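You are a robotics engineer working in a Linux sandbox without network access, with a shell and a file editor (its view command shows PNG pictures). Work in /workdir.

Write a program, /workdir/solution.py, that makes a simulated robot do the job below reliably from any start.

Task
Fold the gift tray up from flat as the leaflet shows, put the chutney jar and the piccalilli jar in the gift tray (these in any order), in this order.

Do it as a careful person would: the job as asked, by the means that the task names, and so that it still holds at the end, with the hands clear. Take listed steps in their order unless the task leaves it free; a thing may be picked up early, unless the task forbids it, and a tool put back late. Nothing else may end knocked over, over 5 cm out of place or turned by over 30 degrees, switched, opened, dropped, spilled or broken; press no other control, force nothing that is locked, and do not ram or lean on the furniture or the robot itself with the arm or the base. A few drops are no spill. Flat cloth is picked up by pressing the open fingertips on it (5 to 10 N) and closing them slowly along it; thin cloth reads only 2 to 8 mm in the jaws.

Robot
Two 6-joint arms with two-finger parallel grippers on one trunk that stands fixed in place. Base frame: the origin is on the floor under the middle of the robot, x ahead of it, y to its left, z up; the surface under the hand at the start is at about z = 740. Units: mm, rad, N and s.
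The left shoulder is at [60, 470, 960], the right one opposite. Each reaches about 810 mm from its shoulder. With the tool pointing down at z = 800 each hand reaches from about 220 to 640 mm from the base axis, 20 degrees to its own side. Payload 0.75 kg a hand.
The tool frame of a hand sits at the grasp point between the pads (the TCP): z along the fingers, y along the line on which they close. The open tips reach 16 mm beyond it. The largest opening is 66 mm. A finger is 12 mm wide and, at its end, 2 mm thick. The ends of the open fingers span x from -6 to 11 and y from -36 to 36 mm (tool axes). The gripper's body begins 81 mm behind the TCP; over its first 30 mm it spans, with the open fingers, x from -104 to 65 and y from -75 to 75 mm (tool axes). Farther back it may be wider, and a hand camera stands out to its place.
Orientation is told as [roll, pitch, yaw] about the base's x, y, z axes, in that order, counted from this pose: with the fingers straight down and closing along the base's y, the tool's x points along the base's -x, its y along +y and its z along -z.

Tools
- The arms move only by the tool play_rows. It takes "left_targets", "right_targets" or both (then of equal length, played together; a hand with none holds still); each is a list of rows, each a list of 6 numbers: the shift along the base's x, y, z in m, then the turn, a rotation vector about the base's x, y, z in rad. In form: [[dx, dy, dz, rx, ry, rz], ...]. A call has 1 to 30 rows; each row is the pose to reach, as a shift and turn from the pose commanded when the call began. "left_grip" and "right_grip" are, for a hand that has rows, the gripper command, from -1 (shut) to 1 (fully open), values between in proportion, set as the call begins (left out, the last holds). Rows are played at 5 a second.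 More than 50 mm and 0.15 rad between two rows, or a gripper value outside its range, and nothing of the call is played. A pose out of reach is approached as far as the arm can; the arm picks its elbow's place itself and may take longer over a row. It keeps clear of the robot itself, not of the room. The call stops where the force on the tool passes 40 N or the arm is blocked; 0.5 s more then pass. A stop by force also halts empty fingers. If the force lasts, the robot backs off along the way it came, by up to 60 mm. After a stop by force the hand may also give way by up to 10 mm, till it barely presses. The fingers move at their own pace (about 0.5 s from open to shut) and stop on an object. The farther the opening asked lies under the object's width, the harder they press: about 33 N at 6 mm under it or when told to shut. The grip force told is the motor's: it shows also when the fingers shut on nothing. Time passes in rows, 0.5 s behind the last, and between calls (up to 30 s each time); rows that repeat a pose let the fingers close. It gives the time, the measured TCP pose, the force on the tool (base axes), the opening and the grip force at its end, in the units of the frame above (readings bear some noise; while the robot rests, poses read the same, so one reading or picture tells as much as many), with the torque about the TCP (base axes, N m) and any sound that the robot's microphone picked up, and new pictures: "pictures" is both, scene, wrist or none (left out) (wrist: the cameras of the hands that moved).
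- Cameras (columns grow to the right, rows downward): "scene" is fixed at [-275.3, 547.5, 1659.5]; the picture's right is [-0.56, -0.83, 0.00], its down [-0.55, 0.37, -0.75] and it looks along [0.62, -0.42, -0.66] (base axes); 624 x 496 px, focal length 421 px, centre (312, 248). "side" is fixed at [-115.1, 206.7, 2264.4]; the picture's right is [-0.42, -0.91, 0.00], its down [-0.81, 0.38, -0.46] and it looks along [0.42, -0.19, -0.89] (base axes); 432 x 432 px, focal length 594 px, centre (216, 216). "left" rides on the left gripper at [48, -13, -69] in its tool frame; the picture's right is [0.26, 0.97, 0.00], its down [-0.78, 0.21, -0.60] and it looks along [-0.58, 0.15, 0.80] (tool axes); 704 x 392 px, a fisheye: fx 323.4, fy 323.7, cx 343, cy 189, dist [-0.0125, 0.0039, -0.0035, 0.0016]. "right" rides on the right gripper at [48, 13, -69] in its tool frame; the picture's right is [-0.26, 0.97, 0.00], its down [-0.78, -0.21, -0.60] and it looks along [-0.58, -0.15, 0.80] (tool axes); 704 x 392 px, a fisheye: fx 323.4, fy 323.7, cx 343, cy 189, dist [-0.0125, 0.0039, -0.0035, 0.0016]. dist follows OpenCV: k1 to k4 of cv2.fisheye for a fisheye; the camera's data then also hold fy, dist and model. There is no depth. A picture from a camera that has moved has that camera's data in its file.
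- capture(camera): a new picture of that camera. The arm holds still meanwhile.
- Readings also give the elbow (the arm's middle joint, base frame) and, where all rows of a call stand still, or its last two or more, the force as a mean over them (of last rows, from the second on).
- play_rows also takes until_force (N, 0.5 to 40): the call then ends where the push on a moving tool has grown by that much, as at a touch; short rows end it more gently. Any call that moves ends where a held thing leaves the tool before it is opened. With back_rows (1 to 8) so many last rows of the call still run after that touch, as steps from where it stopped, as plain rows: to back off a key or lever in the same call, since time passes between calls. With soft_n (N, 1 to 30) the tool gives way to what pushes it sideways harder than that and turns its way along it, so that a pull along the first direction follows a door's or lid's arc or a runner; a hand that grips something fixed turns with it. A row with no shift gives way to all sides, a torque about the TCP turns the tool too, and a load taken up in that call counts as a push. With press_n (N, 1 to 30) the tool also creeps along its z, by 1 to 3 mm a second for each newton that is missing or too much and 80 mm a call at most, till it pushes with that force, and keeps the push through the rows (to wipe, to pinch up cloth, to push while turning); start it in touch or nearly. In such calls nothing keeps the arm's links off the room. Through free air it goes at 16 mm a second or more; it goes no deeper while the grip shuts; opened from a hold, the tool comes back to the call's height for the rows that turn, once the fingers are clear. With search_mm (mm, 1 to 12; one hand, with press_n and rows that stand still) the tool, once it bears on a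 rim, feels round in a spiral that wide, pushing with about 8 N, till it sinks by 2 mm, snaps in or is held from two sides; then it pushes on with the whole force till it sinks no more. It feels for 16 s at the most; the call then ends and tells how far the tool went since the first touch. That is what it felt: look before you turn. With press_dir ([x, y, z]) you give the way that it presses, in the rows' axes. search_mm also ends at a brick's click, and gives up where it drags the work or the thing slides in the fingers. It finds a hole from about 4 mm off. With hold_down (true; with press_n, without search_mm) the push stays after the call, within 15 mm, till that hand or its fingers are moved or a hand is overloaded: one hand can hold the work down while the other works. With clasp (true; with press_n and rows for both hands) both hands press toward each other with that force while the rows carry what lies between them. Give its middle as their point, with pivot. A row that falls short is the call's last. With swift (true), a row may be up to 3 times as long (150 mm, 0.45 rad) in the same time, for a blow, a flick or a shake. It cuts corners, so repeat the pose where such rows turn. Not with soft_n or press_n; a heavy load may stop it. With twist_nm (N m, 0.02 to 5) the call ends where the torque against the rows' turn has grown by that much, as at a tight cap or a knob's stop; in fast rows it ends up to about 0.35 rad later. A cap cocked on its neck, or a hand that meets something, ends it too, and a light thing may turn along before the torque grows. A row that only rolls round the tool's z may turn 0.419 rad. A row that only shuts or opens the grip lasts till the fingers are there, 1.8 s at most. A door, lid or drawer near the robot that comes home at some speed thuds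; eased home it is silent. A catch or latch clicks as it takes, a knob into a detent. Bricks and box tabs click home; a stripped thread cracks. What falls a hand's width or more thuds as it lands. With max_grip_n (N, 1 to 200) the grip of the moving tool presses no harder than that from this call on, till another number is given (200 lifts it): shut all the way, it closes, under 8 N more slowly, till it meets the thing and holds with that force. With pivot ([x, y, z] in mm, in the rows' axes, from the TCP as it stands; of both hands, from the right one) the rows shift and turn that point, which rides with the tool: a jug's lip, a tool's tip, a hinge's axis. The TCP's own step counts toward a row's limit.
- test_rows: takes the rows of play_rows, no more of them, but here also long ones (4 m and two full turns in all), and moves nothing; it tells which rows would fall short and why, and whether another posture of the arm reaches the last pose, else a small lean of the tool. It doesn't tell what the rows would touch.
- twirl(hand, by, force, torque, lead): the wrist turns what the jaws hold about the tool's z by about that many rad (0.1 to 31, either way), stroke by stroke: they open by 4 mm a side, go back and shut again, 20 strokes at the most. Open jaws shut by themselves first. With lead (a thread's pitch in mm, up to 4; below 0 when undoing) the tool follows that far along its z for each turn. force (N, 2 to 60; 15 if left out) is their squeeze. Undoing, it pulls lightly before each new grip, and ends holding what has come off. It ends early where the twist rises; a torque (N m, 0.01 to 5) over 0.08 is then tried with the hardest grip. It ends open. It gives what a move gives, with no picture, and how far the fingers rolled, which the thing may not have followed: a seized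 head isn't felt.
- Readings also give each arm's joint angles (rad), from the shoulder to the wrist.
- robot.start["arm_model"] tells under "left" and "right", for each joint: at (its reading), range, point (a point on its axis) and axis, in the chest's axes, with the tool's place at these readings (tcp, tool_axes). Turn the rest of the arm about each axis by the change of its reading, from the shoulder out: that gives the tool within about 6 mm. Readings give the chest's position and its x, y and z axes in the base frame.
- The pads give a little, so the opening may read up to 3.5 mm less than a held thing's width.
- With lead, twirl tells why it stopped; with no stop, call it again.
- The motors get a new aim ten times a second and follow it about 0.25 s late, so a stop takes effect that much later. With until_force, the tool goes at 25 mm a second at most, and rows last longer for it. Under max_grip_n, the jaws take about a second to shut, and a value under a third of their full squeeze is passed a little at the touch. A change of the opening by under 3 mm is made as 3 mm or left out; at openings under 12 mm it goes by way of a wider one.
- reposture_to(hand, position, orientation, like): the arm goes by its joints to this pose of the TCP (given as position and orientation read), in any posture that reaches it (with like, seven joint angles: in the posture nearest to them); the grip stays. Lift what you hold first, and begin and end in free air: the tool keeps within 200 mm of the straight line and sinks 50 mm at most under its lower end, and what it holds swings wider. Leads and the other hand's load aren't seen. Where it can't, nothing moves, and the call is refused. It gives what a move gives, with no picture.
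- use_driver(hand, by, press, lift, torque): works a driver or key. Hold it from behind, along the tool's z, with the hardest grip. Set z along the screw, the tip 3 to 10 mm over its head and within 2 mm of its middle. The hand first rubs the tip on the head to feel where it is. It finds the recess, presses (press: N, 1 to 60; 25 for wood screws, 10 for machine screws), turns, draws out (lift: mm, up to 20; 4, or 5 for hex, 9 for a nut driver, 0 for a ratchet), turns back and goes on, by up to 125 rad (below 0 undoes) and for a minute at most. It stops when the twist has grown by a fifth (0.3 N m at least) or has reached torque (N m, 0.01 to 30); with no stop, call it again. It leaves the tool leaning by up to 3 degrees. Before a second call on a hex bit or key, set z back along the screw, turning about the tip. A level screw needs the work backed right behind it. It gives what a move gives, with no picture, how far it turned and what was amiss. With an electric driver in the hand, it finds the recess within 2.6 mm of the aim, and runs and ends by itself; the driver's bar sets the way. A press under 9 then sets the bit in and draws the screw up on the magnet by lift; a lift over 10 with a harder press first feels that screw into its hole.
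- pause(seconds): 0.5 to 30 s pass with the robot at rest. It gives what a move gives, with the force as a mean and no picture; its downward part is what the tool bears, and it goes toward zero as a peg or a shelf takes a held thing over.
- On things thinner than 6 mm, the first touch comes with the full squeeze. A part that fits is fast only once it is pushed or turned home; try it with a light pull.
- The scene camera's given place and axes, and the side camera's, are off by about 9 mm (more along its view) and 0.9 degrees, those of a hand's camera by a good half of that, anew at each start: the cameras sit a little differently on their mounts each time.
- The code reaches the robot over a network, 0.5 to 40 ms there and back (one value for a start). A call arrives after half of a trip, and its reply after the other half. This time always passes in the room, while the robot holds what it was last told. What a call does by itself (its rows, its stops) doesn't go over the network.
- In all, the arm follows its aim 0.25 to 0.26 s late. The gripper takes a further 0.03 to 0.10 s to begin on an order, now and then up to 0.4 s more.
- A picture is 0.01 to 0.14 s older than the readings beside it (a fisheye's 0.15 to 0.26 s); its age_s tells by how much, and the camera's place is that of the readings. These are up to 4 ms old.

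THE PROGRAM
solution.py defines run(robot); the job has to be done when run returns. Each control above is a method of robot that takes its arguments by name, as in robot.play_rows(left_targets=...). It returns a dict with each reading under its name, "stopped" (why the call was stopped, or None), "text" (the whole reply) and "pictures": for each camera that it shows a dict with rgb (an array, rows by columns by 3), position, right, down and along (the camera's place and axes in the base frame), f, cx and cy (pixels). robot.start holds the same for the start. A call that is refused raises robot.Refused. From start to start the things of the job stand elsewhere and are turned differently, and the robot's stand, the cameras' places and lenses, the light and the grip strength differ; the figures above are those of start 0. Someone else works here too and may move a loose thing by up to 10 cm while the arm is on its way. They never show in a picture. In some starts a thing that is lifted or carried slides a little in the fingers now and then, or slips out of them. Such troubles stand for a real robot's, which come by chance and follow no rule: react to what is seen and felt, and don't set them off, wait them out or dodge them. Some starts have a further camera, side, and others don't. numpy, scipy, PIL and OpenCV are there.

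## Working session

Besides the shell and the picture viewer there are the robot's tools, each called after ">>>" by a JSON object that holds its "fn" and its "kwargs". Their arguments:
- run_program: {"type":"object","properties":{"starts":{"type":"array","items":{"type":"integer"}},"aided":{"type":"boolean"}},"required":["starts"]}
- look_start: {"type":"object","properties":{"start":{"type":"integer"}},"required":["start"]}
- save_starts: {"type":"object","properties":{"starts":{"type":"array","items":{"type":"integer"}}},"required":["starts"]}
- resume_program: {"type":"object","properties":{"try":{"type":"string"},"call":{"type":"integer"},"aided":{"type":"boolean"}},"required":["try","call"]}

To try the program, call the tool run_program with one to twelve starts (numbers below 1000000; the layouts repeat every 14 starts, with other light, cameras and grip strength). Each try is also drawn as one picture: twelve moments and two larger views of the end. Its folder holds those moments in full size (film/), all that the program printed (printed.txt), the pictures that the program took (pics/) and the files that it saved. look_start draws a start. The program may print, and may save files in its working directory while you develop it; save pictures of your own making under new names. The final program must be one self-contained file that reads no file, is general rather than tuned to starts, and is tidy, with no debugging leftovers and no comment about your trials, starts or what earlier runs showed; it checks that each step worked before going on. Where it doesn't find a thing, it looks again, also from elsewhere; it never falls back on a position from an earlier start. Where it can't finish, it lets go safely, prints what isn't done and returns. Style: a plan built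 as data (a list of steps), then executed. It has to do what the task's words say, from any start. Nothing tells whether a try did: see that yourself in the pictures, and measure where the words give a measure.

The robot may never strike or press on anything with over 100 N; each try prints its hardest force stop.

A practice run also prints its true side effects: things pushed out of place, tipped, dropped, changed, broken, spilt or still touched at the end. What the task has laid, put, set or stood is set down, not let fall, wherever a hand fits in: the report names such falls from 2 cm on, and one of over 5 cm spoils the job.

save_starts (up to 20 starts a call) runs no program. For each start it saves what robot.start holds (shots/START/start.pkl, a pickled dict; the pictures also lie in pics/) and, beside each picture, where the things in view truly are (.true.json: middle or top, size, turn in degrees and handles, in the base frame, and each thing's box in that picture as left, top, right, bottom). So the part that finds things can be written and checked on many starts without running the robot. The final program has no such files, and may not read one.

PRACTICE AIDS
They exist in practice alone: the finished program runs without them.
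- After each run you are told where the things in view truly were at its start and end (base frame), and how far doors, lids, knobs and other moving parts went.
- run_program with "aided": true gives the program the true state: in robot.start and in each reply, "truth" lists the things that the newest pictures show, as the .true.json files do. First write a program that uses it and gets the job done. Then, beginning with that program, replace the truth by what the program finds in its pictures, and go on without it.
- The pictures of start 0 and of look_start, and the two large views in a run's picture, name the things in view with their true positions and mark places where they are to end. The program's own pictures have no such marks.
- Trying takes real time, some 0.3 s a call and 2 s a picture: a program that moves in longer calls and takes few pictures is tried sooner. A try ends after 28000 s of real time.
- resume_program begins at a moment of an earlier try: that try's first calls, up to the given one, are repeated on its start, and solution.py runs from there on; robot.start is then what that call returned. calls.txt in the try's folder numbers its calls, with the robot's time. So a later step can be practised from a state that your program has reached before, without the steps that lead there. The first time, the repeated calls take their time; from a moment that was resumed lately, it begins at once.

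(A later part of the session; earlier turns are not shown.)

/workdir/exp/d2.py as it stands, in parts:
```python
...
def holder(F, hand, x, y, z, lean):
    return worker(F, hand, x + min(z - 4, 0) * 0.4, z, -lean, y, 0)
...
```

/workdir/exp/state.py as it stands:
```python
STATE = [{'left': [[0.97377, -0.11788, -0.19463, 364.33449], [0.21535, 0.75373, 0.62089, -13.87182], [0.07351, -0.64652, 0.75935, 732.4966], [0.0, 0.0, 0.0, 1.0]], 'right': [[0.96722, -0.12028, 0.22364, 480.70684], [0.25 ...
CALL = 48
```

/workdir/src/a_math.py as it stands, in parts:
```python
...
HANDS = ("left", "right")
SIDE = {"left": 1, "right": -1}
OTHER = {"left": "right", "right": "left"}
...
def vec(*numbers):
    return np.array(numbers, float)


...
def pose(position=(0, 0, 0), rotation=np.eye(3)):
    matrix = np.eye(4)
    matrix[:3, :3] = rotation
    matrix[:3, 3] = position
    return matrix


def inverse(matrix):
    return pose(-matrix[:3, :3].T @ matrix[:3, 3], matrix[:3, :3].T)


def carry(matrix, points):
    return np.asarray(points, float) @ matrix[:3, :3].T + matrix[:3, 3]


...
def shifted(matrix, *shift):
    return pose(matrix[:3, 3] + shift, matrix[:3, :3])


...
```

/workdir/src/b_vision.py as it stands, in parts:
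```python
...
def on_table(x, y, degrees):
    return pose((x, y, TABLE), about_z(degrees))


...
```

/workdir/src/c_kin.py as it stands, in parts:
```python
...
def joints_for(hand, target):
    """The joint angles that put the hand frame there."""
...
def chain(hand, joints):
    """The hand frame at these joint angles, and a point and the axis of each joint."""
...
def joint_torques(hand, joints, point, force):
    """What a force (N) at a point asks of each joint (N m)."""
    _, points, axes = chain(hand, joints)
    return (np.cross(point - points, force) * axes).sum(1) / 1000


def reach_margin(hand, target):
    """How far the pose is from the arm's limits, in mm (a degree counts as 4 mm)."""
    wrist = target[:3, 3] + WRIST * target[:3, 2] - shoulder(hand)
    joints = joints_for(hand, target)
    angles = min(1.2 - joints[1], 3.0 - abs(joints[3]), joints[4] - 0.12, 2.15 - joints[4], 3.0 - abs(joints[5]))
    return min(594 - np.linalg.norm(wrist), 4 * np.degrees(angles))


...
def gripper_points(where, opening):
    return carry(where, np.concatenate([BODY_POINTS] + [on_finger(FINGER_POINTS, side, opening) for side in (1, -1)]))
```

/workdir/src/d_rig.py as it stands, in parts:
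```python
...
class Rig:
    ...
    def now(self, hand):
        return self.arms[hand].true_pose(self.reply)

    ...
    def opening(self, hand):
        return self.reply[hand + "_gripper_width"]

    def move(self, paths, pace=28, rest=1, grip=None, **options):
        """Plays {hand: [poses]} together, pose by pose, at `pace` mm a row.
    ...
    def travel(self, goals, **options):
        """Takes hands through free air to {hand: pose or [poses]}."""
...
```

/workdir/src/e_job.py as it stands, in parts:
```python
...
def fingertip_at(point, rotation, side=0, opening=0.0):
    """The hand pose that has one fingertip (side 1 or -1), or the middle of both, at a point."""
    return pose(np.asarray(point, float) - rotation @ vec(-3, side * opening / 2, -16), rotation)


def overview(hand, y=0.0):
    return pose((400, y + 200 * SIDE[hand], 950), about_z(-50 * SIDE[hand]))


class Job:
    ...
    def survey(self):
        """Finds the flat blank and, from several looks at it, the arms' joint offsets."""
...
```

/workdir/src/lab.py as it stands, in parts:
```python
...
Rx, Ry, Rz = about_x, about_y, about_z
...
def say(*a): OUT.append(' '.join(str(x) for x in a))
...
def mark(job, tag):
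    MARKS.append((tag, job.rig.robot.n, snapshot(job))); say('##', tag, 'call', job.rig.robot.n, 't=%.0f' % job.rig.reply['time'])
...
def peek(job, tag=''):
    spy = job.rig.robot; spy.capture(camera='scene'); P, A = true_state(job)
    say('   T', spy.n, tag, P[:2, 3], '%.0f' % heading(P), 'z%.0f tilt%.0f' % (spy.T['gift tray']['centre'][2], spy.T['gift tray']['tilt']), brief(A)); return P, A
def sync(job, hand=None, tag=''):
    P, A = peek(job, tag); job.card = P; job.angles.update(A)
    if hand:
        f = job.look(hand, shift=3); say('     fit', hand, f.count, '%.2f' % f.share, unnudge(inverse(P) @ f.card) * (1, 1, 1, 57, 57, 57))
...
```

```bash
cd /workdir && cat src/c_kin.py src/d_rig.py src/e_job.py src/lab.py exp/e12.py; cat tools/mk.sh tools/st.py tools/ld.py
```

```text
# ----------------------------------------------------------------------------
# The arms' geometry. Six joints: waist, shoulder, elbow, roll, pitch, roll.
# ----------------------------------------------------------------------------

UPPER_ARM, FOREARM, WRIST = vec(59.55, 0, 300), 300.0, 199.7
TOOL_FLIP = np.diag([-1.0, 1.0, -1.0])
JOINT_AXES = np.array([(0, 0, 1), (0, 1, 0), (0, 1, 0)] * 2, float)
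JOINT_AXES[5] = (0, 0, 1)


def shoulder(hand):
    return vec(60, 470 * SIDE[hand], 960)


def joints_for(hand, target):
    """The joint angles that put the hand frame there."""
    tool = target[:3, :3] @ TOOL_FLIP
    wrist = target[:3, 3] - WRIST * tool[:, 2] - shoulder(hand)
    upper, crook = np.linalg.norm(UPPER_ARM), np.arctan2(UPPER_ARM[0], UPPER_ARM[2])
    bend = np.arccos(np.clip((wrist @ wrist - upper ** 2 - FOREARM ** 2) / (2 * upper * FOREARM), -1, 1))
    waist = np.arctan2(wrist[1], wrist[0])
    lean = (np.arctan2(np.hypot(wrist[0], wrist[1]), wrist[2])
            - np.arctan2(FOREARM * np.sin(bend), upper + FOREARM * np.cos(bend)))
    rest = (turn([0, 0, waist]) @ turn([0, lean + bend, 0])).T @ tool
    return vec(waist, lean - crook, bend + crook, np.arctan2(rest[1, 2], rest[0, 2]),
               np.arccos(np.clip(rest[2, 2], -1, 1)), np.arctan2(rest[2, 1], -rest[2, 0]))


def chain(hand, joints):
    """The hand frame at these joint angles, and a point and the axis of each joint."""
    links = (vec(0, 0, 0), UPPER_ARM, vec(0, 0, FOREARM), vec(0, 0, 0), vec(0, 0, WRIST), vec(0, 0, 0))
    point, rotation, points, axes = shoulder(hand), np.eye(3), [], []
    for angle, axis, link in zip(joints, JOINT_AXES, links):
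        points.append(point)
        axes.append(rotation @ axis)
        rotation = rotation @ turn(axis * angle)
        point = point + rotation @ link
    return pose(point, rotation @ TOOL_FLIP), np.array(points), np.array(axes)


def joint_torques(hand, joints, point, force):
    """What a force (N) at a point asks of each joint (N m)."""
    _, points, axes = chain(hand, joints)
    return (np.cross(point - points, force) * axes).sum(1) / 1000


def reach_margin(hand, target):
    """How far the pose is from the arm's limits, in mm (a degree counts as 4 mm)."""
    wrist = target[:3, 3] + WRIST * target[:3, 2] - shoulder(hand)
    joints = joints_for(hand, target)
    angles = min(1.2 - joints[1], 3.0 - abs(joints[3]), joints[4] - 0.12, 2.15 - joints[4], 3.0 - abs(joints[5]))
    return min(594 - np.linalg.norm(wrist), 4 * np.degrees(angles))


# The gripper as boxes in the hand frame: rail, motor, camera bracket, hand camera.
BODY_BOXES = np.array([((-22, -76, 75), (22, 76, 100)), ((-36, -36, 100), (36, 36, 230)),
                       ((30, -23, 88), (106, 23, 135)), ((-66, -23, 60), (-22, 23, 92))], float)
BODY_POINTS = np.concatenate([
    np.stack(np.meshgrid(*[np.linspace(a, b, int((b - a) / 22) + 2) for a, b in zip(*box)]), -1).reshape(-1, 3)
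    for box in BODY_BOXES])
FINGER_POINTS = np.array([(x, y, z) for z, xs, ys in ((-16, (-8, 2), (0, 2)), (0, (-11, 8), (2, 9)),
                                                      (16, (-15, 13), (3, 16)), (32, (-19, 19), (5, 23)),
                                                      (50, (-31, 0, 27), (5, 28)), (70, (-22, 0, 22), (5, 28)))
                          for x in xs for y in ys], float)


def gripper_points(where, opening):
    return carry(where, np.concatenate([BODY_POINTS] + [on_finger(FINGER_POINTS, side, opening) for side in (1, -1)]))


# ----------------------------------------------------------------------------
# Moving and looking. Poses given to the rig are true ones: it makes up for the
# offsets of the joint readings, the joints' friction and the arm's droop.
# ----------------------------------------------------------------------------

OPEN = 66.0
JOINT_SLACK = vec(2.7, 11.5, 7, 2, 3, 0) / 1000  # how far each joint trails its aim


class Trouble(Exception):
    """Something did not go as planned."""


class Arm:
    def __init__(self, hand, reply):
        self.hand = hand
        self.offsets = np.zeros(6)  # true joint angles less the readings
        self.droop = vec(-4, 0, -2.5)  # outward, sideways, up
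        self.mount = None
        self.restart(reply)
        if np.linalg.norm(rotvec(self.command[:3, :3])) < 0.06:  # it has sagged from a level command
            self.command = pose(self.command[:3, 3])

    def restart(self, reply):
        """After a stop the robot's command is the pose that it reads."""
        self.command = read_pose(reply, self.hand)
        self.joints, self.lag = joints_for(self.hand, self.command), np.zeros(6)

    def aim(self):
        return chain(self.hand, self.joints + self.offsets)[0]

    def true_pose(self, reply):
        return chain(self.hand, joints_for(self.hand, read_pose(reply, self.hand)) + self.offsets)[0]

    def lead(self, target):
        """The next command, such that the hand comes to the target."""
        joints = joints_for(self.hand, target) - self.offsets
        self.lag = np.clip(self.lag + 5 * (joints - self.joints), -JOINT_SLACK, JOINT_SLACK)
        self.joints = joints
        plain, points, axes = chain(self.hand, joints)
        extra = self.lag @ np.cross(axes, plain[:3, 3] - points) - turn([0, 0, joints[0]]) @ self.droop
        return shifted(plain, *extra)

    def learn_droop(self, reply):
        miss = read_pose(reply, self.hand)[:3, 3] - chain(self.hand, self.joints)[0][:3, 3]
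        self.droop = self.droop + 0.7 * np.clip(turn([0, 0, -self.joints[0]]) @ miss, -6, 6)


def row_count(start, end, pace):
    angle = np.linalg.norm(rotvec(end[:3, :3] @ start[:3, :3].T))
    return int(np.ceil(max(np.linalg.norm(end[:3, 3] - start[:3, 3]) / pace, angle / 0.13, 1e-3)))


def straight(start, end, count):
    spin = rotvec(end[:3, :3] @ start[:3, :3].T)
    return [pose(start[:3, 3] + (end[:3, 3] - start[:3, 3]) * share, turn(spin * share) @ start[:3, :3])
            for share in np.arange(1, count + 1) / count]


def swing(hand, start, end):
    """Poses from start to end on which the joints turn evenly and the hand's height does too."""
    first, last = joints_for(hand, start), joints_for(hand, end)
    count = int(np.ceil(np.abs(last - first).max() / 0.04)) + 1
    fine = []
    for share in np.arange(1, count + 1) / count:
        here = chain(hand, first + (last - first) * share)[0]
        fine.append(pose(start[:3, 3] + (end[:3, 3] - start[:3, 3]) * share, here[:3, :3]))
    kept = [start]
    for here, following in zip(fine, fine[1:]):
        if row_count(kept[-1], following, 28) > 1:
            kept.append(here)
    return kept[1:] + [end]


class Rig:
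    def __init__(self, robot):
        self.robot, self.reply = robot, robot.start
        self.arms = {hand: Arm(hand, self.reply) for hand in HANDS}

    def now(self, hand):
        return self.arms[hand].true_pose(self.reply)

    def aim(self, hand):
        return self.arms[hand].aim()

    def opening(self, hand):
        return self.reply[hand + "_gripper_width"]

    def move(self, paths, pace=28, rest=1, grip=None, **options):
        """Plays {hand: [poses]} together, pose by pose, at `pace` mm a row.

        grip is {hand: opening in mm}. Returns why the move stopped, or None.
        """
        rows = {hand: [self.aim(hand)] for hand in paths}
        for index in range(max(map(len, paths.values()))):
            goals = {hand: path[min(index, len(path) - 1)] for hand, path in paths.items()}
            count = max(row_count(rows[hand][-1], goals[hand], pace) for hand in paths)
            for hand in paths:
                rows[hand] += straight(rows[hand][-1], goals[hand], count)
        for hand in paths:
            rows[hand] = rows[hand][1:] + rows[hand][-1:] * rest
            if min(reach_margin(hand, row) for row in rows[hand]) < 0:
                raise Trouble(f"the {hand} hand cannot reach there")
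        total, pictures = len(rows[hand]), options.pop("pictures", None)
        for first in range(0, total, 30):
            call = dict(options, **({"pictures": pictures} if pictures and first + 30 >= total else {}))
            for hand in paths:
                arm, begin = self.arms[hand], self.arms[hand].command
                commands = [arm.lead(row) for row in rows[hand][first:first + 30]]
                call[hand + "_targets"] = [[*((row[:3, 3] - begin[:3, 3]) / 1000).tolist(),
                                            *rotvec(row[:3, :3] @ begin[:3, :3].T).tolist()] for row in commands]
                arm.command = commands[-1]
                if grip and hand in grip:
                    call[hand + "_grip"] = 2 * grip[hand] / OPEN - 1
            self.reply = self.robot.play_rows(**call)
            stop = self.reply["stopped"] or ("out of reach" if "out of reach" in self.reply["text"] else None)
            if stop:
                for arm in self.arms.values():
                    arm.restart(self.reply)
                return stop
        return None

    def travel(self, goals, **options):
        """Takes hands through free air to {hand: pose or [poses]}."""
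        paths = {}
        for hand, goal in goals.items():
            stations = [self.aim(hand)] + (goal if isinstance(goal, list) else [goal])
            paths[hand] = [row for leg in zip(stations, stations[1:]) for row in swing(hand, *leg)]
        stop = self.move(paths, **options)
        if stop:
            raise Trouble(f"a move through free air was stopped: {stop}")
        for hand in goals:
            self.arms[hand].learn_droop(self.reply)

    def grip(self, hand, opening, **options):
        self.move({hand: [self.aim(hand)]}, grip={hand: opening}, **options)
        return self.opening(hand)

    def wait(self, seconds):
        self.reply = self.robot.pause(seconds=seconds)

    def view(self, hand):
        """A picture of that hand's camera, placed where it truly is, with the fingers masked."""
        arm = self.arms[hand]
        pictures = self.reply.get("pictures") or {}
        view = View(pictures.get(hand) or self.robot.capture(camera=hand)["pictures"][hand])
        given = inverse(read_pose(self.reply, hand)) @ view.pose
        if arm.mount is None:
            arm.mount = calibrate_mount(view, given, self.opening(hand))
        view.mount = given if arm.mount is None else arm.mount
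        view.pose = self.now(hand) @ view.mount
        for side in (1, -1):
            for part in (FINGER_BLADE, FINGER_HEEL):
                view.cover(carry(inverse(view.mount), on_finger(part, side, self.opening(hand))), 3)
        return view


def solve_offsets(sightings, card):
    """The joint offsets of both arms, and the card's pose, from sightings of the still card.

    A sighting is (hand, joint readings, the card in the hand frame, its covariance).
    """
    spread = np.tile(np.radians([1.2, 1.2, 1.5, 3.5, 3.5, 3.5]), 2)
    roughness = np.diag(np.concatenate([[0.7] * 3, np.radians([0.3] * 3)]) ** 2)

    def misses(values):
        offsets = dict(zip(HANDS, (values[:12] * spread).reshape(2, 6)))
        place, result = on_table(*values[12:]), [values[:12]]
        for hand, joints, seen, covariance in sightings:
            here = chain(hand, joints + offsets[hand])[0]
            miss = unnudge(inverse(here @ seen) @ place)
            result.append(np.linalg.solve(np.linalg.cholesky(covariance + roughness), miss))
            result.append((here[:3, 3] - chain(hand, joints)[0][:3, 3]) / 12)
        return np.concatenate(result)

    first = np.concatenate([np.zeros(12), card[:2, 3], [heading(card)]])
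    values = least_squares(misses, least_squares(misses, first).x, loss="soft_l1", f_scale=2).x
    return dict(zip(HANDS, (values[:12] * spread).reshape(2, 6))), on_table(*values[12:])


# ----------------------------------------------------------------------------
# The job's state, and looking
# ----------------------------------------------------------------------------


def fingertip_at(point, rotation, side=0, opening=0.0):
    """The hand pose that has one fingertip (side 1 or -1), or the middle of both, at a point."""
    return pose(np.asarray(point, float) - rotation @ vec(-3, side * opening / 2, -16), rotation)


def overview(hand, y=0.0):
    return pose((400, y + 200 * SIDE[hand], 950), about_z(-50 * SIDE[hand]))


class Job:
    def __init__(self, robot):
        self.rig = Rig(robot)
        self.card = None
        self.angles = dict(FLAT)

    def survey(self):
        """Finds the flat blank and, from several looks at it, the arms' joint offsets."""
        rig = self.rig
        rig.travel({hand: overview(hand) for hand in HANDS}, grip=dict.fromkeys(HANDS, OPEN), pictures="wrist")
        card, match = search_blank([rig.view(hand) for hand in HANDS])
        if match < 0.45:
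            raise Trouble("the flat tray is not in sight")
        x, y = np.clip(card[:2, 3], (380, -50), (420, 50))
        sightings = []
        for stance in (None, (-10, 130, 850, -60, 15, 0), (0, 110, 835, -85, 40, 0), (-40, 115, 835, -90, 45, 90)):
            if stance:
                dx, dy, z, yaw, tilt, roll = stance
                rig.travel({hand: pose((x + dx, y + dy * s, z), about_z(yaw * s) @ about_y(-tilt) @ about_z(roll * s))
                            for hand, s in SIDE.items()}, pictures="wrist")
            for hand in HANDS:
                fit = Fit(rig.view(hand), card, FLAT, {}, vec(25, 25, 15, 4, 4, 6), (40, 25, 15, 8, 5, 3, 2))
                if fit.count >= 50 and fit.share > 0.7:
                    sightings.append((hand, joints_for(hand, read_pose(rig.reply, hand)),
                                      inverse(rig.now(hand)) @ fit.card, fit.covariance))
            offsets, card = solve_offsets(sightings, card)
            for hand in HANDS:
                rig.arms[hand].offsets = offsets[hand]
        self.card = card
        self.sightings = sightings

    def look(self, hand, free=(), shift=6.0):
        """Matches the card to that hand's picture; keeps its place and the free creases' angles."""
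        fit = Fit(self.rig.view(hand), self.card, self.angles, dict(free), vec(shift, shift, 1, 0.4, 0.4, shift / 2),
                  (30, 18, 10, 5, 3, 2) if shift > 3 else (12, 6, 3, 2))
        if fit.count >= 25 and fit.share > 0.6:
            self.card, self.angles = laid_flat(fit.card), fit.angles
        return fit

# ---- development harness (not part of the final program) ----
import pickle, base64, traceback, time as _time
np.set_printoptions(precision=1, suppress=True, linewidth=220)
Rx, Ry, Rz = about_x, about_y, about_z
LOG, MARKS, OUT = [], [], []
def say(*a): OUT.append(' '.join(str(x) for x in a))
class Spy:
    def __init__(s, robot, n): s.robot, s.n, s.start, s.Refused, s.job, s.T = robot, n, robot.start, robot.Refused, None, {}
    def __getattr__(s, name):
        f = getattr(s.robot, name)
        def call(**kw):
            r = f(**kw); s.n += 1
            if r.get('truth'): s.T = {t['name'].replace('gift tray ', ''): t for t in r['truth']}
            keep = {k: v for k, v in r.items() if k != 'pictures'}
            keep['pictures'] = {c: {**p, 'rgb': cv2.imencode('.png', np.asarray(p['rgb']))[1]} for c, p in (r.get('pictures') or {}).items()}
            LOG.append(dict(n=s.n, name=name, kw=kw, r=keep, state=snapshot(s.job), line=len(OUT)))
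            return r
        return call
def snapshot(job):
    return pickle.dumps(({k: v for k, v in job.__dict__.items() if k not in ('rig', 'sightings')}, {h: a.__dict__ for h, a in job.rig.arms.items()},
                         {k: v for k, v in job.rig.reply.items() if k not in ('pictures', 'truth', 'arm_model')}))
def mark(job, tag):
    MARKS.append((tag, job.rig.robot.n, snapshot(job))); say('##', tag, 'call', job.rig.robot.n, 't=%.0f' % job.rig.reply['time'])
def begin(robot):
    R = globals().get('RESUME')
    spy = Spy(robot, R[1] if R else 0); job = Job(spy); spy.job = job
    if R:
        a, b, c = pickle.loads(base64.b64decode(R[2])); job.__dict__.update(a); job.rig.reply = c
        for h in HANDS: job.rig.arms[h].__dict__.update(b[h])
    return job
SHORT = {'front wall': 'W-', 'back wall': 'W+', 'left front ear': 'e--', 'left back ear': 'e-+', 'right front ear': 'e+-', 'right back ear': 'e++',
         'left outer wall': 'E-', 'right outer wall': 'E+', 'left wall top': 'T-', 'right wall top': 'T+', 'left inner wall': 'F-', 'right inner wall': 'F+'}
def truth(job, tag='', cam=None):
    spy = job.rig.robot
    if cam: spy.capture(camera=cam)
    T = spy.T; g = T.get('gift tray', {})
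    say('   T', spy.n, tag, g.get('centre'), g.get('yaw'), g.get('tilt'), ' '.join('%s=%.0f' % (k, T[n]['now']) for n, k in SHORT.items() if n in T and abs(T[n]['now']) > .5))
    return {k: T[n]['now'] for n, k in SHORT.items() if n in T}
def tell(job, tag, hand, frame=None, side=0):
    rig = job.rig; F = inverse(job.card if frame is None else frame); t = vec(-3, side * rig.opening(hand) / 2, -16)
    say('  ', rig.robot.n, tag, hand[0], 'tip', carry(F @ rig.now(hand), t), 'aim', carry(F @ rig.aim(hand), t), 'F', F[:3, :3] @ rig.reply[hand + '_contact_force'], 'w', rig.opening(hand),
        rig.reply['stopped'] or '', ' '.join(l for l in rig.reply['text'].split('\n') if 'sound' in l or 'click' in l or 'hear' in l))
def run(robot):
    job = begin(robot)
    try: experiment(job)
    except Exception: say(traceback.format_exc()); print(traceback.format_exc().strip().split(chr(10))[-1])
    finally:
        pickle.dump((LOG, MARKS), open('log.pkl', 'wb')); open('out.txt', 'w').write('\n'.join(OUT) + '\n')
def true_state(job):
    """truth in the job's frame: (card pose, angles)"""
    T = job.rig.robot.T; g = T['gift tray']; P = on_table(g['centre'][0], g['centre'][1], g['yaw'])
    if not hasattr(job, 'flip'):
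        job.flip = 1 if abs(wrap(heading(job.card) - g['yaw'])) < 90 else -1
        job.bridge = job.card @ inverse(P @ pose((0, 0, 0), Rz(90 - 90 * job.flip)))
    sg = {'+': job.flip, '-': -job.flip}; kinds = {'W': 'wall', 'e': 'ear', 'E': 'end', 'T': 'top', 'F': 'flap'}
    angles = {(kinds[k[0]], *[sg[c] for c in k[1:]]): T[n]['now'] for n, k in SHORT.items() if n in T}
    return job.bridge @ P @ pose((0, 0, 0), Rz(90 - 90 * job.flip)), angles
def brief(angles):
    return ' '.join('%s%s=%.0f' % ({'wall': 'W', 'ear': 'e', 'end': 'E', 'top': 'T', 'flap': 'F'}[n[0]], ''.join('+' if v > 0 else '-' for v in n[1:]), a) for n, a in sorted(angles.items()) if abs(a) > 1.5)
def peek(job, tag=''):
    spy = job.rig.robot; spy.capture(camera='scene'); P, A = true_state(job)
    say('   T', spy.n, tag, P[:2, 3], '%.0f' % heading(P), 'z%.0f tilt%.0f' % (spy.T['gift tray']['centre'][2], spy.T['gift tray']['tilt']), brief(A)); return P, A
def sync(job, hand=None, tag=''):
    P, A = peek(job, tag); job.card = P; job.angles.update(A)
    if hand:
        f = job.look(hand, shift=3); say('     fit', hand, f.count, '%.2f' % f.share, unnudge(inverse(P) @ f.card) * (1, 1, 1, 57, 57, 57))
def hand_gap(A, wa, B, wb):
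    best = 1e9
    for (P, w, Q, v) in ((A, wa, B, wb), (B, wb, A, wa)):
        p = carry(inverse(Q), gripper_points(P, w))[:, None]
        best = min(best, np.linalg.norm(np.maximum(np.maximum(BODY_BOXES[:, 0] - p, p - BODY_BOXES[:, 1]), 0), axis=-1).min())
    return min(best, np.linalg.norm(gripper_points(A, wa)[-56:, None] - gripper_points(B, wb)[None, -56:], axis=-1).min())
_move = Rig.move
def _checked(self, paths, *a, **kw):
    n = max(map(len, paths.values())); w = {h: (kw.get('grip') or {}).get(h, self.opening(h)) for h in HANDS}
    at = lambda h, i: paths[h][min(i, len(paths[h]) - 1)] if h in paths else self.aim(h)
    g = min(hand_gap(at('left', i), w['left'], at('right', i), w['right']) for i in range(n))
    if g < 12: say('  !! hands %.0f mm apart in call' % g, self.robot.n + 1)
    stop = _move(self, paths, *a, **kw)
    if stop: say('  !! stop', self.robot.n, stop)
    return stop
Rig.move = _checked
def experiment(job):
    rig = job.rig
    job.survey(); peek(job); mark(job, 'survey'); park(job)
    for hand in ('right', 'left'):
        catch(job, hand, 'wall'); mark(job, 'catch ' + hand)
    if min(job.angles['wall', 1], job.angles['wall', -1]) < 8: return
    for hand, dwell in (('right', [30]), ('left', [30, 30])):
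        overbend(job, hand, dwell); mark(job, 'over ' + hand)
    park(job); sync(job, 'left'); carry_tray(job, (350, -20)); mark(job, 'carried')
    for hand in ('right', 'left'):
        ears(job, hand); mark(job, 'ears ' + hand)
    park(job); sync(job, 'left'); mark(job, 'ears')
    catch(job, 'right', 'end'); mark(job, 'end caught')
    raise_end(job, 'right'); mark(job, 'raised')
    roll_end(job, 'right'); mark(job, 'rolled')
#!/bin/bash
# usage: mk.sh [exp/state.py] exp/eN.py   (development build)
cd /workdir; cat src/[a-k]_*.py src/lab.py "$@" > solution.py; python3 -m py_compile solution.py && echo built
# usage: st.py RUNDIR_PREFIX TAG  -> exp/state.py
import pickle,sys,glob,base64
d=glob.glob('/workdir/runs/%s*'%sys.argv[1]); assert len(d)==1,d; d=d[0]
L,M=pickle.load(open(d+'/log.pkl','rb')); m=[m for m in M if m[0]==sys.argv[2]][-1]
open('/workdir/exp/state.py','w').write('\nRESUME = %r\n'%((m[0],m[1],base64.b64encode(m[2]).decode()),)); print(d.replace('/workdir/',''),'call',m[1])
import pickle,glob,sys,json,time
for f in sorted(glob.glob('/workdir/src/[a-k]_*.py')): exec(open(f).read())
np.set_printoptions(precision=1,suppress=True,linewidth=200)
def loadlog(prefix):
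    d=glob.glob('/workdir/runs/%s'%prefix); assert len(d)==1,d
    return pickle.load(open(d[0]+'/log.pkl','rb'))[0]
class FakeRobot:
    Refused=Exception
    def __init__(s,r): s.start=r
def jobat(L,n):
    """the job as it stood after call n (arms' calibration from the next entry)"""
    i=[e['n'] for e in L].index(n); e=L[i]; r=dict(e['r'])
    r['pictures']={c:{**p,'rgb':cv2.imdecode(p['rgb'],1)} for c,p in r['pictures'].items()}
    j=i
    while 'left_position' not in L[j]['r']: j-=1
    r={**L[j]['r'],**r}
    a,b,c=pickle.loads(e['state']); job=Job(FakeRobot(r)); job.__dict__.update(a)
    for h in HANDS: job.rig.arms[h].__dict__.update(b[h])
    return job
def wire(view,im,P,pts,col=(0,255,255),sc=1):
    for a,b in pts:
        q=carry(inverse(view.pose)@P,np.array(a)+(np.array(b,float)-a)*np.linspace(0,1,8)[:,None])
        if (q[:,2]>1).all(): cv2.polylines(im,[np.clip(((view.project(q)+.5)*sc-.5)*8,-1e5,1e5).astype(np.int32)],False,col,1,cv2.LINE_AA,3)
def boxedges(lo,hi):
    c=[(x,y,z) for x in(lo[0],hi[0]) for y in(lo[1],hi[1]) for z in(lo[2],hi[2])]
    return [(a,b) for a in c for b in c if a<b and sum(u!=v for u,v in zip(a,b))==1]
def pic(view,sc=1,gamma=1):
    im=(255*(view.rgb/255)**gamma).astype(np.uint8)
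    return cv2.resize(im,None,fx=sc,fy=sc,interpolation=cv2.INTER_CUBIC)
def drawcard(view,card,angles,fit=None,sc=1,im=None):
    im=pic(view,sc) if im is None else im
    for n,P in panel_poses(angles).items():
        o=np.c_[PANELS[n][3],np.ones(len(PANELS[n][3]))]; wire(view,im,card@P,list(zip(o,np.roll(o,-1,0))),sc=sc)
    if fit is not None and hasattr(fit,'shown'):
        for p in fit.shown[1]: cv2.circle(im,tuple(((p+.5)*sc).astype(int)),2,(0,255,0),-1)
    return im
def sheet(ims,cols,f='/workdir/view/a.png'):
    h=max(i.shape[0] for i in ims);w=max(i.shape[1] for i in ims)
    M=np.zeros((h*((len(ims)+cols-1)//cols),w*cols,3),np.uint8)
    for k,i in enumerate(ims): M[(k//cols)*h:(k//cols)*h+i.shape[0],(k%cols)*w:(k%cols)*w+i.shape[1]]=i
    cv2.imwrite(f,M[:,:,::-1])
```

View /workdir/start0/pics/000_scene.png

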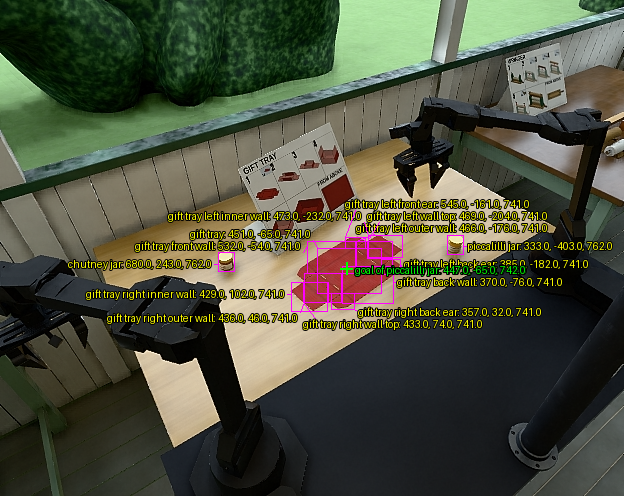

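```bash
cd /workdir
cat > exp/e13.py <<'E'
STIFFNESS = vec(43, 265, 227, 10.4, 37.1, 10.4)
def pressing(hand, target, force, point):
    joints = joints_for(hand, target)
    return chain(hand, joints + joint_torques(hand, joints, point, np.asarray(force, float)) / STIFFNESS)[0]
def pinch_pose(F, roll, x, y, z, tilt, w):
    return F @ fingertip_at((x, y, z), Ry(tilt) @ Rz(90 * roll), roll, w)
def tips(job, F, hand, roll):
    P = inverse(F) @ job.rig.now(hand); w = job.rig.opening(hand)
    a, b = carry(P, vec(-3, roll * w / 2, -16)), carry(P, vec(-3, -roll * w / 2, -16))
    return 'in %s out %s w %.1f g %.0f F %s' % (a, b, w, job.rig.reply[hand + '_grasp_force'], F[:3, :3].T @ job.rig.reply[hand + '_contact_force'])
def options(job, kind, sign):
    axis, edge, ys = (90, 108, (0, -30, 30, -55, 55)) if kind == 'wall' else (0, 193.1, (0,))
    F = job.card @ pose((0, 0, 0), Rz(axis + 90 - 90 * sign)); out = []
    for hand in HANDS:
        for roll in (1, -1):
            for y in ys:
                P = [pinch_pose(F, roll, edge - 62, y, z, t, 64) for z, t in ((60, 0), (0, 3), (0, -15), (0, -30), (0, -45))]
                m = min(min(reach_margin(hand, p), 4 * np.degrees(1.9 - abs(joints_for(hand, p)[5])) + 30, 3 * (gripper_points(p, 66)[:, 0].min() - 200)) for p in P)
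                out.append((min(m, 40) - abs(y) * .1, hand, roll, y))
    return F, edge, max(out)
def pinch(job, kind, sign, N, G, pre):
    rig = job.rig; F, edge, (m, hand, roll, y) = options(job, kind, sign)
    say('==', kind, sign, 'N', N, 'G', G, 'pre', pre, '|', hand, roll, y, 'margin %.0f' % m)
    if m < 5: return
    xi = edge + 3.5 - 66
    rig.travel({OTHER[hand]: overview(OTHER[hand], 100 * SIDE[OTHER[hand]]), hand: [shifted(pinch_pose(F, roll, xi, y, 100, 0, 66), 0, 0, 0), pinch_pose(F, roll, xi, y, 25, 2, 66)]}, grip={hand: 66}, max_grip_n=200, pictures='wrist')
    sync(job, hand); F = job.card @ pose((0, 0, 0), Rz((90 if kind == 'wall' else 0) + 90 - 90 * sign))
    def P(x, t, w, n, at=0):
        return pressing(hand, pinch_pose(F, roll, x, y, 2, t, w), (0, 0, -n), carry(F, (x + at, y, 2)))
    rig.move({hand: [pinch_pose(F, roll, xi, y, 8, 2.5, 66), P(xi, 2.5, 66, 0), P(xi, 2.5, 66, N, 25)]}, pace=5, rest=1); say('  down', tips(job, F, hand, roll))
    if pre:
        rig.move({hand: [P(xi, 2.5, 66, N, 25)]}, grip={hand: pre}, rest=2); say('  pre ', tips(job, F, hand, roll))
    rig.move({hand: [P(xi, 2.5, 66, N, 10)]}, grip={hand: 0 if G else 55}, max_grip_n=G or 200, rest=4); say('  shut', tips(job, F, hand, roll)); peek(job)
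    w = rig.opening(hand); x = carry(inverse(F) @ rig.now(hand), vec(-3, roll * w / 2, -16))[0]
    for ts in ((1, -1, -3, -6, -9), (-13, -19, -25), (-32, -39, -45)):
        rig.move({hand: [P(x, t, w, N) for t in ts]}, rest=1, pictures='wrist' if ts[0] == 1 else None); say('  t%d' % ts[-1], tips(job, F, hand, roll)); A = peek(job)[1]
        if A[kind if kind == 'wall' else 'flap', sign] < 1: break
    rig.move({hand: [P(x, ts[-1], w, 0), pinch_pose(F, roll, x, y, 10, ts[-1], w)]}, grip={hand: 66}, max_grip_n=200, pace=10)
    rig.travel({hand: pinch_pose(F, roll, x, y, 90, -10, 66)}); sync(job, None, 'free')
def experiment(job):
    job.survey(); peek(job); mark(job, 'survey')
    k = int(abs(job.card[0, 3]) > 390)
    for (kind, sign), (N, G, pre) in zip((('wall', 1), ('wall', -1), ('end', 1), ('end', -1)), (((12, 8, 0), (12, 5, 60), (12, 0, 0), (8, 8, 0)), ((16, 12, 0), (12, 8, 60), (12, 8, 0), (12, 5, 60)))[k]):
        try: pinch(job, kind, sign, N, G, pre)
        except Trouble as t: say('TROUBLE', t)
E
tools/mk.sh exp/e13.py
cat > /tmp/t.py <<'E'
exec(open('/workdir/tools/ld.py').read()); Rx,Ry,Rz=about_x,about_y,about_z
exec(open('/workdir/exp/e13.py').read())
LAY=[(451,-65,98),(417,4,-123),(474,33,91),(434,49,111),(349,-135,5),(403,-1,113),(372,-61,-24),(424,90,113),(422,-53,-137),(444,-152,81),(372,-108,-106),(401,-32,16),(429,-76,133),(499,17,-71)]
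class J: pass
for i,l in enumerate(LAY):
    j=J(); j.card=on_table(*l)
    print(i,[ '%s%+d:%.0f %s'%(k[0],s,options(j,k,s)[2][0],options(j,k,s)[2][1][0]) for k in('wall','end') for s in(1,-1)])
E
python3 /tmp/t.py
```

```text
built
0 ['w+1:-56 r', 'w-1:-43 r', 'e+1:-68 l', 'e-1:24 r']
1 ['w+1:33 r', 'w-1:29 r', 'e+1:-12 r', 'e-1:-7 l']
2 ['w+1:-59 l', 'w-1:-48 l', 'e+1:-44 l', 'e-1:-60 r']
3 ['w+1:30 l', 'w-1:33 l', 'e+1:26 l', 'e-1:-56 r']
4 ['w+1:40 r', 'w-1:40 r', 'e+1:12 r', 'e-1:-290 r']
5 ['w+1:24 l', 'w-1:28 l', 'e+1:5 l', 'e-1:2 r']
6 ['w+1:-5 r', 'w-1:-11 r', 'e+1:11 r', 'e-1:-179 r']
7 ['w+1:37 l', 'w-1:37 l', 'e+1:40 l', 'e-1:-77 r']
8 ['w+1:37 r', 'w-1:37 r', 'e+1:37 r', 'e-1:-56 l']
9 ['w+1:37 r', 'w-1:37 r', 'e+1:-47 r', 'e-1:40 r']
10 ['w+1:40 r', 'w-1:39 r', 'e+1:40 r', 'e-1:-47 r']
11 ['w+1:14 r', 'w-1:12 r', 'e+1:-90 l', 'e-1:-119 r']
12 ['w+1:-48 l', 'w-1:-42 r', 'e+1:13 r', 'e-1:35 r']
13 ['w+1:-48 l', 'w-1:-59 l', 'e+1:-65 r', 'e-1:-56 l']
```

>>> {"fn": "run_program", "kwargs": {"starts": [7,10], "aided": true}}

```text
start 7: the program ran to its end; ended at 61 s after 46 calls; force stops 0; side effects: none; picture: runs/019_start7/film.png
truly, at the start (base frame, mm): gift tray middle [424.0, 90.0, 741.0], turned 113.0 degrees; chutney jar middle [506.0, 296.0, 762.0], turned 12.0 degrees; gift tray inside top [420.0, 88.0, 742.0], turned 113.0 degrees; piccalilli jar middle [370.0, -298.0, 762.0], turned -43.0 degrees; gift tray right inner wall middle [358.0, 244.0, 741.0], turned to -0.0 degrees (shut 90.0, open 0.0); gift tray right wall top middle [369.0, 219.0, 741.0], turned to -0.0 degrees (shut 90.0, open 0.0); gift tray right outer wall middle [380.0, 193.0, 741.0], turned to 0.0 degrees (shut 90.0, open 0.0); gift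 tray left back ear middle [392.0, -41.0, 741.0], turned to 0.0 degrees (shut 90.0, open 0.0); gift tray right front ear middle [456.0, 220.0, 741.0], turned to -0.0 degrees (shut 90.0, open 0.0); gift tray right back ear middle [308.0, 158.0, 741.0], turned to -0.0 degrees (shut 90.0, open 0.0); gift tray left wall top middle [478.0, -40.0, 741.0], turned to -0.0 degrees (shut 90.0, open 0.0); gift tray left outer wall middle [467.0, -14.0, 741.0], turned to 0.0 degrees (shut 90.0, open 0.0); gift tray back wall middle [348.0, 58.0, 741.0], turned to -0.0 degrees (shut 90.0, open 0.0); gift tray left inner wall middle [489.0, -65.0, 741.0], turned to -0.0 degrees (shut 90.0, open 0.0); gift tray front wall middle [499.0, 121.0, 741.0], turned to -0.0 degrees (shut 90.0, open 0.0); gift tray left front ear middle [540.0, 21.0, 741.0], turned to -0.0 degrees (shut 90.0, open 0.0)
truly, at the end (base frame, mm): gift tray middle [428.0, 86.0, 741.0], turned 114.0 degrees; chutney jar middle [506.0, 296.0, 762.0], turned 12.0 degrees; gift tray inside top [425.0, 85.0, 742.0], turned 114.0 degrees; piccalilli jar middle [370.0, -298.0, 762.0], turned -43.0 degrees; gift tray right inner wall middle [359.0, 238.0, 750.0], turned to 19.0 degrees (shut 90.0, open 0.0); gift tray right wall top middle [370.0, 214.0, 741.0], turned to 0.9 degrees (shut 90.0, open 0.0); gift tray right outer wall middle [382.0, 188.0, 741.0], turned to -0.0 degrees (shut 90.0, open 0.0); gift tray right back ear middle [312.0, 152.0, 749.0], turned to 0.0 degrees (shut 90.0, open 0.0); gift tray right front ear middle [457.0, 218.0, 741.0], turned to 0.3 degrees (shut 90.0, open 0.0); gift tray back wall middle [355.0, 53.0, 750.0], turned to 19.4 degrees (shut 90.0, open 0.0); gift tray front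 wall middle [503.0, 120.0, 741.0], turned to 0.3 degrees (shut 90.0, open 0.0); gift tray left outer wall middle [475.0, -16.0, 741.0], turned to 0.0 degrees (shut 90.0, open 0.0); gift tray left back ear middle [401.0, -45.0, 749.0], turned to -0.0 degrees (shut 90.0, open 0.0); gift tray left front ear middle [546.0, 21.0, 741.0], turned to 0.4 degrees (shut 90.0, open 0.0); gift tray left inner wall middle [498.0, -67.0, 741.0], turned to -0.0 degrees (shut 90.0, open 0.0); gift tray left wall top middle [486.0, -41.0, 741.0], turned to -0.0 degrees (shut 90.0, open 0.0)
truly, parts that move: gift tray right inner wall turns from 90 (shut) to 0 (open) degrees: -0 at the start, -0.2 to 47.7 on the way, 19 at the end; gift tray right wall top turns from 90 (shut) to 0 (open) degrees: -0 at the start, -0 to 9.9 on the way, 0.9 at the end; gift tray right outer wall turns from 90 (shut) to 0 (open) degrees: 0 at the start, -0.3 to 0.2 on the way, -0 at the end; gift tray left back ear turns from 90 (shut) to 0 (open) degrees: 0 at the start, 0 to 0 on the way, -0 at the end; gift tray right front ear turns from 90 (shut) to 0 (open) degrees: -0 at the start, -0 to 0.3 on the way, 0.3 at the end; gift tray right back ear turns from 90 (shut) to 0 (open) degrees: -0 at the start, -0 to 0.1 on the way, 0 at the end; gift tray left wall top turns from 90 (shut) to 0 (open) degrees: -0 at the start, -0 to -0 on the way, -0 at the end; gift tray left outer wall turns from 90 (shut) to 0 (open) degrees: 0 at the start, 0 to 0.2 on the way, 0 at the end

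start 10: the program ran to its end; ended at 60 s after 40 calls; force stops 0; side effects: none; picture: runs/019_start10/film.png
truly, at the start (base frame, mm): gift tray middle [372.0, -108.0, 741.0], turned -106.0 degrees; chutney jar middle [372.0, 233.0, 762.0], turned 124.0 degrees; gift tray inside top [376.0, -109.0, 742.0], turned -106.0 degrees; piccalilli jar middle [422.0, -309.0, 762.0], turned -175.0 degrees; gift tray left front ear middle [324.0, 17.0, 741.0], turned to -0.0 degrees (shut 90.0, open 0.0); gift tray left wall top middle [410.0, 27.0, 741.0], turned to -0.0 degrees (shut 90.0, open 0.0); gift tray left inner wall middle [417.0, 54.0, 741.0], turned to -0.0 degrees (shut 90.0, open 0.0); gift tray left outer wall middle [402.0, 0.0, 741.0], turned to 0.0 degrees (shut 90.0, open 0.0); gift tray front wall middle [293.0, -86.0, 741.0], turned to -0.0 degrees (shut 90.0, open 0.0); gift tray left back ear middle [478.0, -26.0, 741.0], turned to 0.0 degrees (shut 90.0, open 0.0); gift tray right back ear middle [420.0, -234.0, 741.0], turned to -0.0 degrees (shut 90.0, open 0.0); gift tray right inner wall middle [326.0, -270.0, 741.0], turned to -0.0 degrees (shut 90.0, open 0.0); gift tray right wall top middle [334.0, -243.0, 741.0], turned to -0.0 degrees (shut 90.0, open 0.0); gift tray right outer wall middle [342.0, -216.0, 741.0], turned to 0.0 degrees (shut 90.0, open 0.0); gift tray back wall middle [451.0, -131.0, 741.0], turned to -0.0 degrees (shut 90.0, open 0.0); gift tray right front ear middle [265.0, -190.0, 741.0], turned to -0.0 degrees (shut 90.0, open 0.0)
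truly, at the end (base frame, mm): gift tray middle [381.0, -107.0, 741.0], turned -107.0 degrees; chutney jar middle [372.0, 233.0, 762.0], turned 124.0 degrees; gift tray inside top [385.0, -109.0, 742.0], turned -107.0 degrees; piccalilli jar middle [422.0, -309.0, 762.0], turned -175.0 degrees; gift tray right inner wall middle [332.0, -268.0, 741.0], turned to 0.4 degrees (shut 90.0, open 0.0); gift tray right wall top middle [340.0, -241.0, 741.0], turned to -0.0 degrees (shut 90.0, open 0.0); gift tray right outer wall middle [348.0, -214.0, 741.0], turned to -0.2 degrees (shut 90.0, open 0.0); gift tray right back ear middle [426.0, -234.0, 741.0], turned to 0.3 degrees (shut 90.0, open 0.0); gift tray right front ear middle [273.0, -187.0, 744.0], turned to 0.3 degrees (shut 90.0, open 0.0); gift tray back wall middle [460.0, -132.0, 741.0], turned to 0.4 degrees (shut 90.0, open 0.0); gift tray front wall middle [303.0, -83.0, 743.0], turned to 5.3 degrees (shut 90.0, open 0.0); gift tray left outer wall middle [415.0, 0.0, 741.0], turned to 0.1 degrees (shut 90.0, open 0.0); gift tray left back ear middle [490.0, -28.0, 741.0], turned to 0.1 degrees (shut 90.0, open 0.0); gift tray left front ear middle [337.0, 19.0, 743.0], turned to -0.0 degrees (shut 90.0, open 0.0); gift tray left inner wall middle [431.0, 53.0, 741.0], turned to -0.0 degrees (shut 90.0, open 0.0); gift tray left wall top middle [423.0, 27.0, 741.0], turned to -0.0 degrees (shut 90.0, open 0.0)
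truly, parts that move: gift tray left front ear turns from 90 (shut) to 0 (open) degrees: -0 at the start, -0 to -0 on the way, -0 at the end; gift tray left wall top turns from 90 (shut) to 0 (open) degrees: -0 at the start, -0.1 to -0 on the way, -0 at the end; gift tray left inner wall turns from 90 (shut) to 0 (open) degrees: -0 at the start, -0 to -0 on the way, -0 at the end; gift tray left outer wall turns from 90 (shut) to 0 (open) degrees: 0 at the start, 0 to 0.1 on the way, 0.1 at the end; gift tray front wall turns from 90 (shut) to 0 (open) degrees: -0 at the start, -0 to 12.7 on the way, 5.3 at the end; gift tray left back ear turns from 90 (shut) to 0 (open) degrees: 0 at the start, 0 to 0.1 on the way, 0.1 at the end; gift tray right back ear turns from 90 (shut) to 0 (open) degrees: -0 at the start, -0 to 0.3 on the way, 0.3 at the end; gift tray right inner wall turns from 90 (shut) to 0 (open) degrees: -0 at the start, -0.2 to 0.7 on the way, 0.4 at the end
```

```bash
cd /workdir && for s in 7 10; do echo "#### $s"; grep -v '^  File\|^    [~^a-z]\|^Trace' runs/019_start$s/out.txt | cut -c1-150; done
```

```text
#### 7
   T 5  [426.6  86.7] 112 z741 tilt0 
## survey call 5 t=12
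== wall 1 N 16 G 12 pre 0 | left 1 -30 margin 37
   T 7  [426.6  86.7] 112 z741 tilt0 
     fit left 108 1.00 [-0.2 -0.8  0.2 -0.1 -0.1  0. ]
  down in [ 46.4 -33.    2.6] out [112.3 -33.4   0.5] w 65.9 g 0 F [-1.2 -2.1 27.4]
  shut in [ 48.  -33.    2.2] out [108.6 -32.7   0.8] w 60.6 g 10 F [-2.5 -1.3 26.7]
   T 10  [425.6  85.7] 112 z741 tilt0 
  t-9 in [ 48.2 -33.    2.6] out [107.7 -32.5  12. ] w 60.3 g 10 F [ 3.4 -7.2 21.6]
   T 12  [425.6  85.7] 112 z741 tilt0 W+=13
  t-25 in [ 48.2 -32.6   2.9] out [102.7 -32.5  25.6] w 59.0 g 10 F [ 7.  -7.5 24.5]
   T 14  [425.6  85.7] 112 z741 tilt0 W+=29
  t-45 in [ 47.7 -32.3   3.8] out [ 91.3 -32.8  39.8] w 56.6 g 10 F [ 9.4 -7.  32.2]
   T 16  [425.6  85.7] 112 z741 tilt0 W+=48
   T 19 free [429.6  87.7] 112 z741 tilt0 W+=19
== wall -1 N 12 G 8 pre 60 | left -1 30 margin 37
   T 21  [429.6  87.7] 112 z741 tilt0 W+=19
     fit left 61 0.87 [-0.5 -0.7  0.1 -0.1  0.1  0.3]
  down in [45.7 30.4  3.5] out [110.5  30.7   0.9] w 64.8 g 0 F [-0.6 -0.9 22.1]
  pre  in [51.1 31.2  3.2] out [110.5  30.8   1.1] w 59.4 g 0 F [-0.9 -1.7 20.6]
  shut in [56.4 31.7  3. ] out [109.7  31.    1.4] w 53.4 g 7 F [-2.4  3.4 18. ]
   T 25  [431.6  88.7] 112 z741 tilt0 W+=19
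  t-9 in [56.3 31.9  3.1] out [109.   31.3  10.1] w 53.1 g 5 F [ 5.6 -8.3  9.2]
   T 27  [431.6  88.7] 112 z741 tilt0 W-=10 W+=19
  t-25 in [56.9 32.3  3.3] out [90.1 33.4 16.6] w 35.8 g 0 F [ 1.8 -5.6  9.7]
   T 29  [431.6  88.7] 112 z741 tilt0 W+=19
   T 32 free [425.6  85.7] 112 z741 tilt0 W+=19
== end 1 N 12 G 8 pre 0 | left -1 0 margin 40
   T 34  [425.6  85.7] 112 z741 tilt0 W+=19
     fit left 37 0.80 [ 1.  -0.7 -0.1 -0.1  0.1  0.5]
  down in [135.    1.6   3.1] out [200.2   0.9   1. ] w 65.3 g 0 F [-4.  -2.  13.7]
  shut in [140.5   1.4   2.3] out [196.8   0.7   0.8] w 56.3 g 8 F [-3.9 -2.1 10.7]
   T 37  [424.7  89.7] 112 z741 tilt0 W+=19
  t-9 in [147.4   2.1   2.9] out [198.7   1.7  12.2] w 52.2 g 7 F [ 6.9  2.7 11.9]
   T 39  [423.7  92.8] 113 z741 tilt0 F+=8 T+=5 W+=19
  t-25 in [146.6   1.8   3.2] out [193.3   1.4  25.5] w 51.8 g 6 F [ 9.3  3.3 16.1]
   T 41  [423.7  92.8] 113 z741 tilt0 F+=19 T+=10 W+=19
  t-45 in [144.7   1.4   3.7] out [180.6   1.5  39.1] w 50.4 g 5 F [13.6  2.4 21.6]
   T 43  [426.7  91.7] 114 z741 tilt0 F+=48 T+=2 W+=19
   T 46 free [430.6  82.7] 113 z741 tilt0 F+=19 W+=19
== end -1 N 12 G 5 pre 60 | right 1 0 margin -75
#### 10
   T 5  [ 374.9 -105.9] 75 z741 tilt0 
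## survey call 5 t=12
== wall 1 N 12 G 8 pre 0 | right -1 0 margin 40
   T 7  [ 374.9 -105.9] 75 z741 tilt0 
     fit right 99 0.94 [ 0.7  0.7 -0.6 -0.1 -0.2  0.1]
  down in [46.4  3.2  2.1] out [111.8   2.6   0.2] w 65.4 g 0 F [-4.6 -4.  17.8]
  shut in [48.9  3.3  2.1] out [109.3   2.7   0.3] w 60.4 g 7 F [-1.6  0.5 17.3]
   T 10  [ 372.9 -105.9] 75 z741 tilt0 
  t-9 in [49.3  2.9  1.6] out [108.5   2.4  11. ] w 60.0 g 7 F [ 0.2  1.2 14. ]
   T 12  [ 372.9 -105.9] 75 z741 tilt0 W+=13
  t-25 in [49.4  3.5  2.2] out [91.1  4.3 20.1] w 45.4 g 0 F [-0.1 -0.7 13. ]
   T 14  [ 371.9 -105.9] 75 z741 tilt0 W+=5
  t-45 in [59.2 15.5  3.5] out [59.2 15.5  3.5] w 0.0 g 5 F [0.2 0.7 2.1]
   T 16  [ 365. -112.] 76 z741 tilt0 W+=5
   T 19 free [ 379.9 -105.8] 76 z741 tilt0 W+=5
== wall -1 N 12 G 5 pre 60 | right 1 0 margin 40
   T 21  [ 379.9 -105.8] 76 z741 tilt0 W+=5
     fit right 74 0.87 [ 0.2  0.  -0.2 -0.1 -0.4 -0.4]
  down in [46.6 -0.4  1.8] out [112.   -0.   -0.7] w 65.4 g 0 F [-3.6 -3.8 18.3]
  pre  in [51.5 -1.   1.5] out [112.1  -0.2  -0.5] w 60.6 g 0 F [ 1.5  0.4 17.1]
  shut in [53.7 -1.3  1.3] out [111.1  -0.3  -0.5] w 57.4 g 3 F [ 0.6  1.8 14.8]
   T 25  [ 380.9 -106.7] 76 z741 tilt0 W+=5
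  t-9 in [56.2 -0.6  1.8] out [92.  -0.3  6.4] w 36.1 g 1 F [-0.5  1.6  7.7]
   T 27  [ 383.9 -106.7] 76 z741 tilt0 W+=5
   T 30 free [ 378.9 -106.8] 75 z741 tilt0 W+=5
== end 1 N 12 G 0 pre 0 | right -1 0 margin -51
== end -1 N 8 G 8 pre 0 | right 1 0 margin 40
   T 32  [ 378.9 -106.8] 75 z741 tilt0 W+=5
     fit right 37 0.88 [-0.4 -0.3 -1.1  0.1 -0.1  0.3]
  down in [135.5  -4.2   1.6] out [201.4  -3.6  -0.4] w 65.9 g 0 F [-3.   1.6  6.8]
  shut in [141.2  -4.3   1.4] out [196.6  -4.   -0.2] w 55.5 g 6 F [-1.2 -0.3  7.6]
   T 35  [ 378.  -110.8] 75 z741 tilt0 W+=5
  t-9 in [155.1  -2.6   2.6] out [188.7  -2.8   8.6] w 34.1 g 0 F [ 3.7 -2.   1.3]
   T 37  [ 378.1 -113.8] 75 z741 tilt0 W+=5
   T 40 free [ 383.9 -104.7] 74 z741 tilt0 W+=5
```

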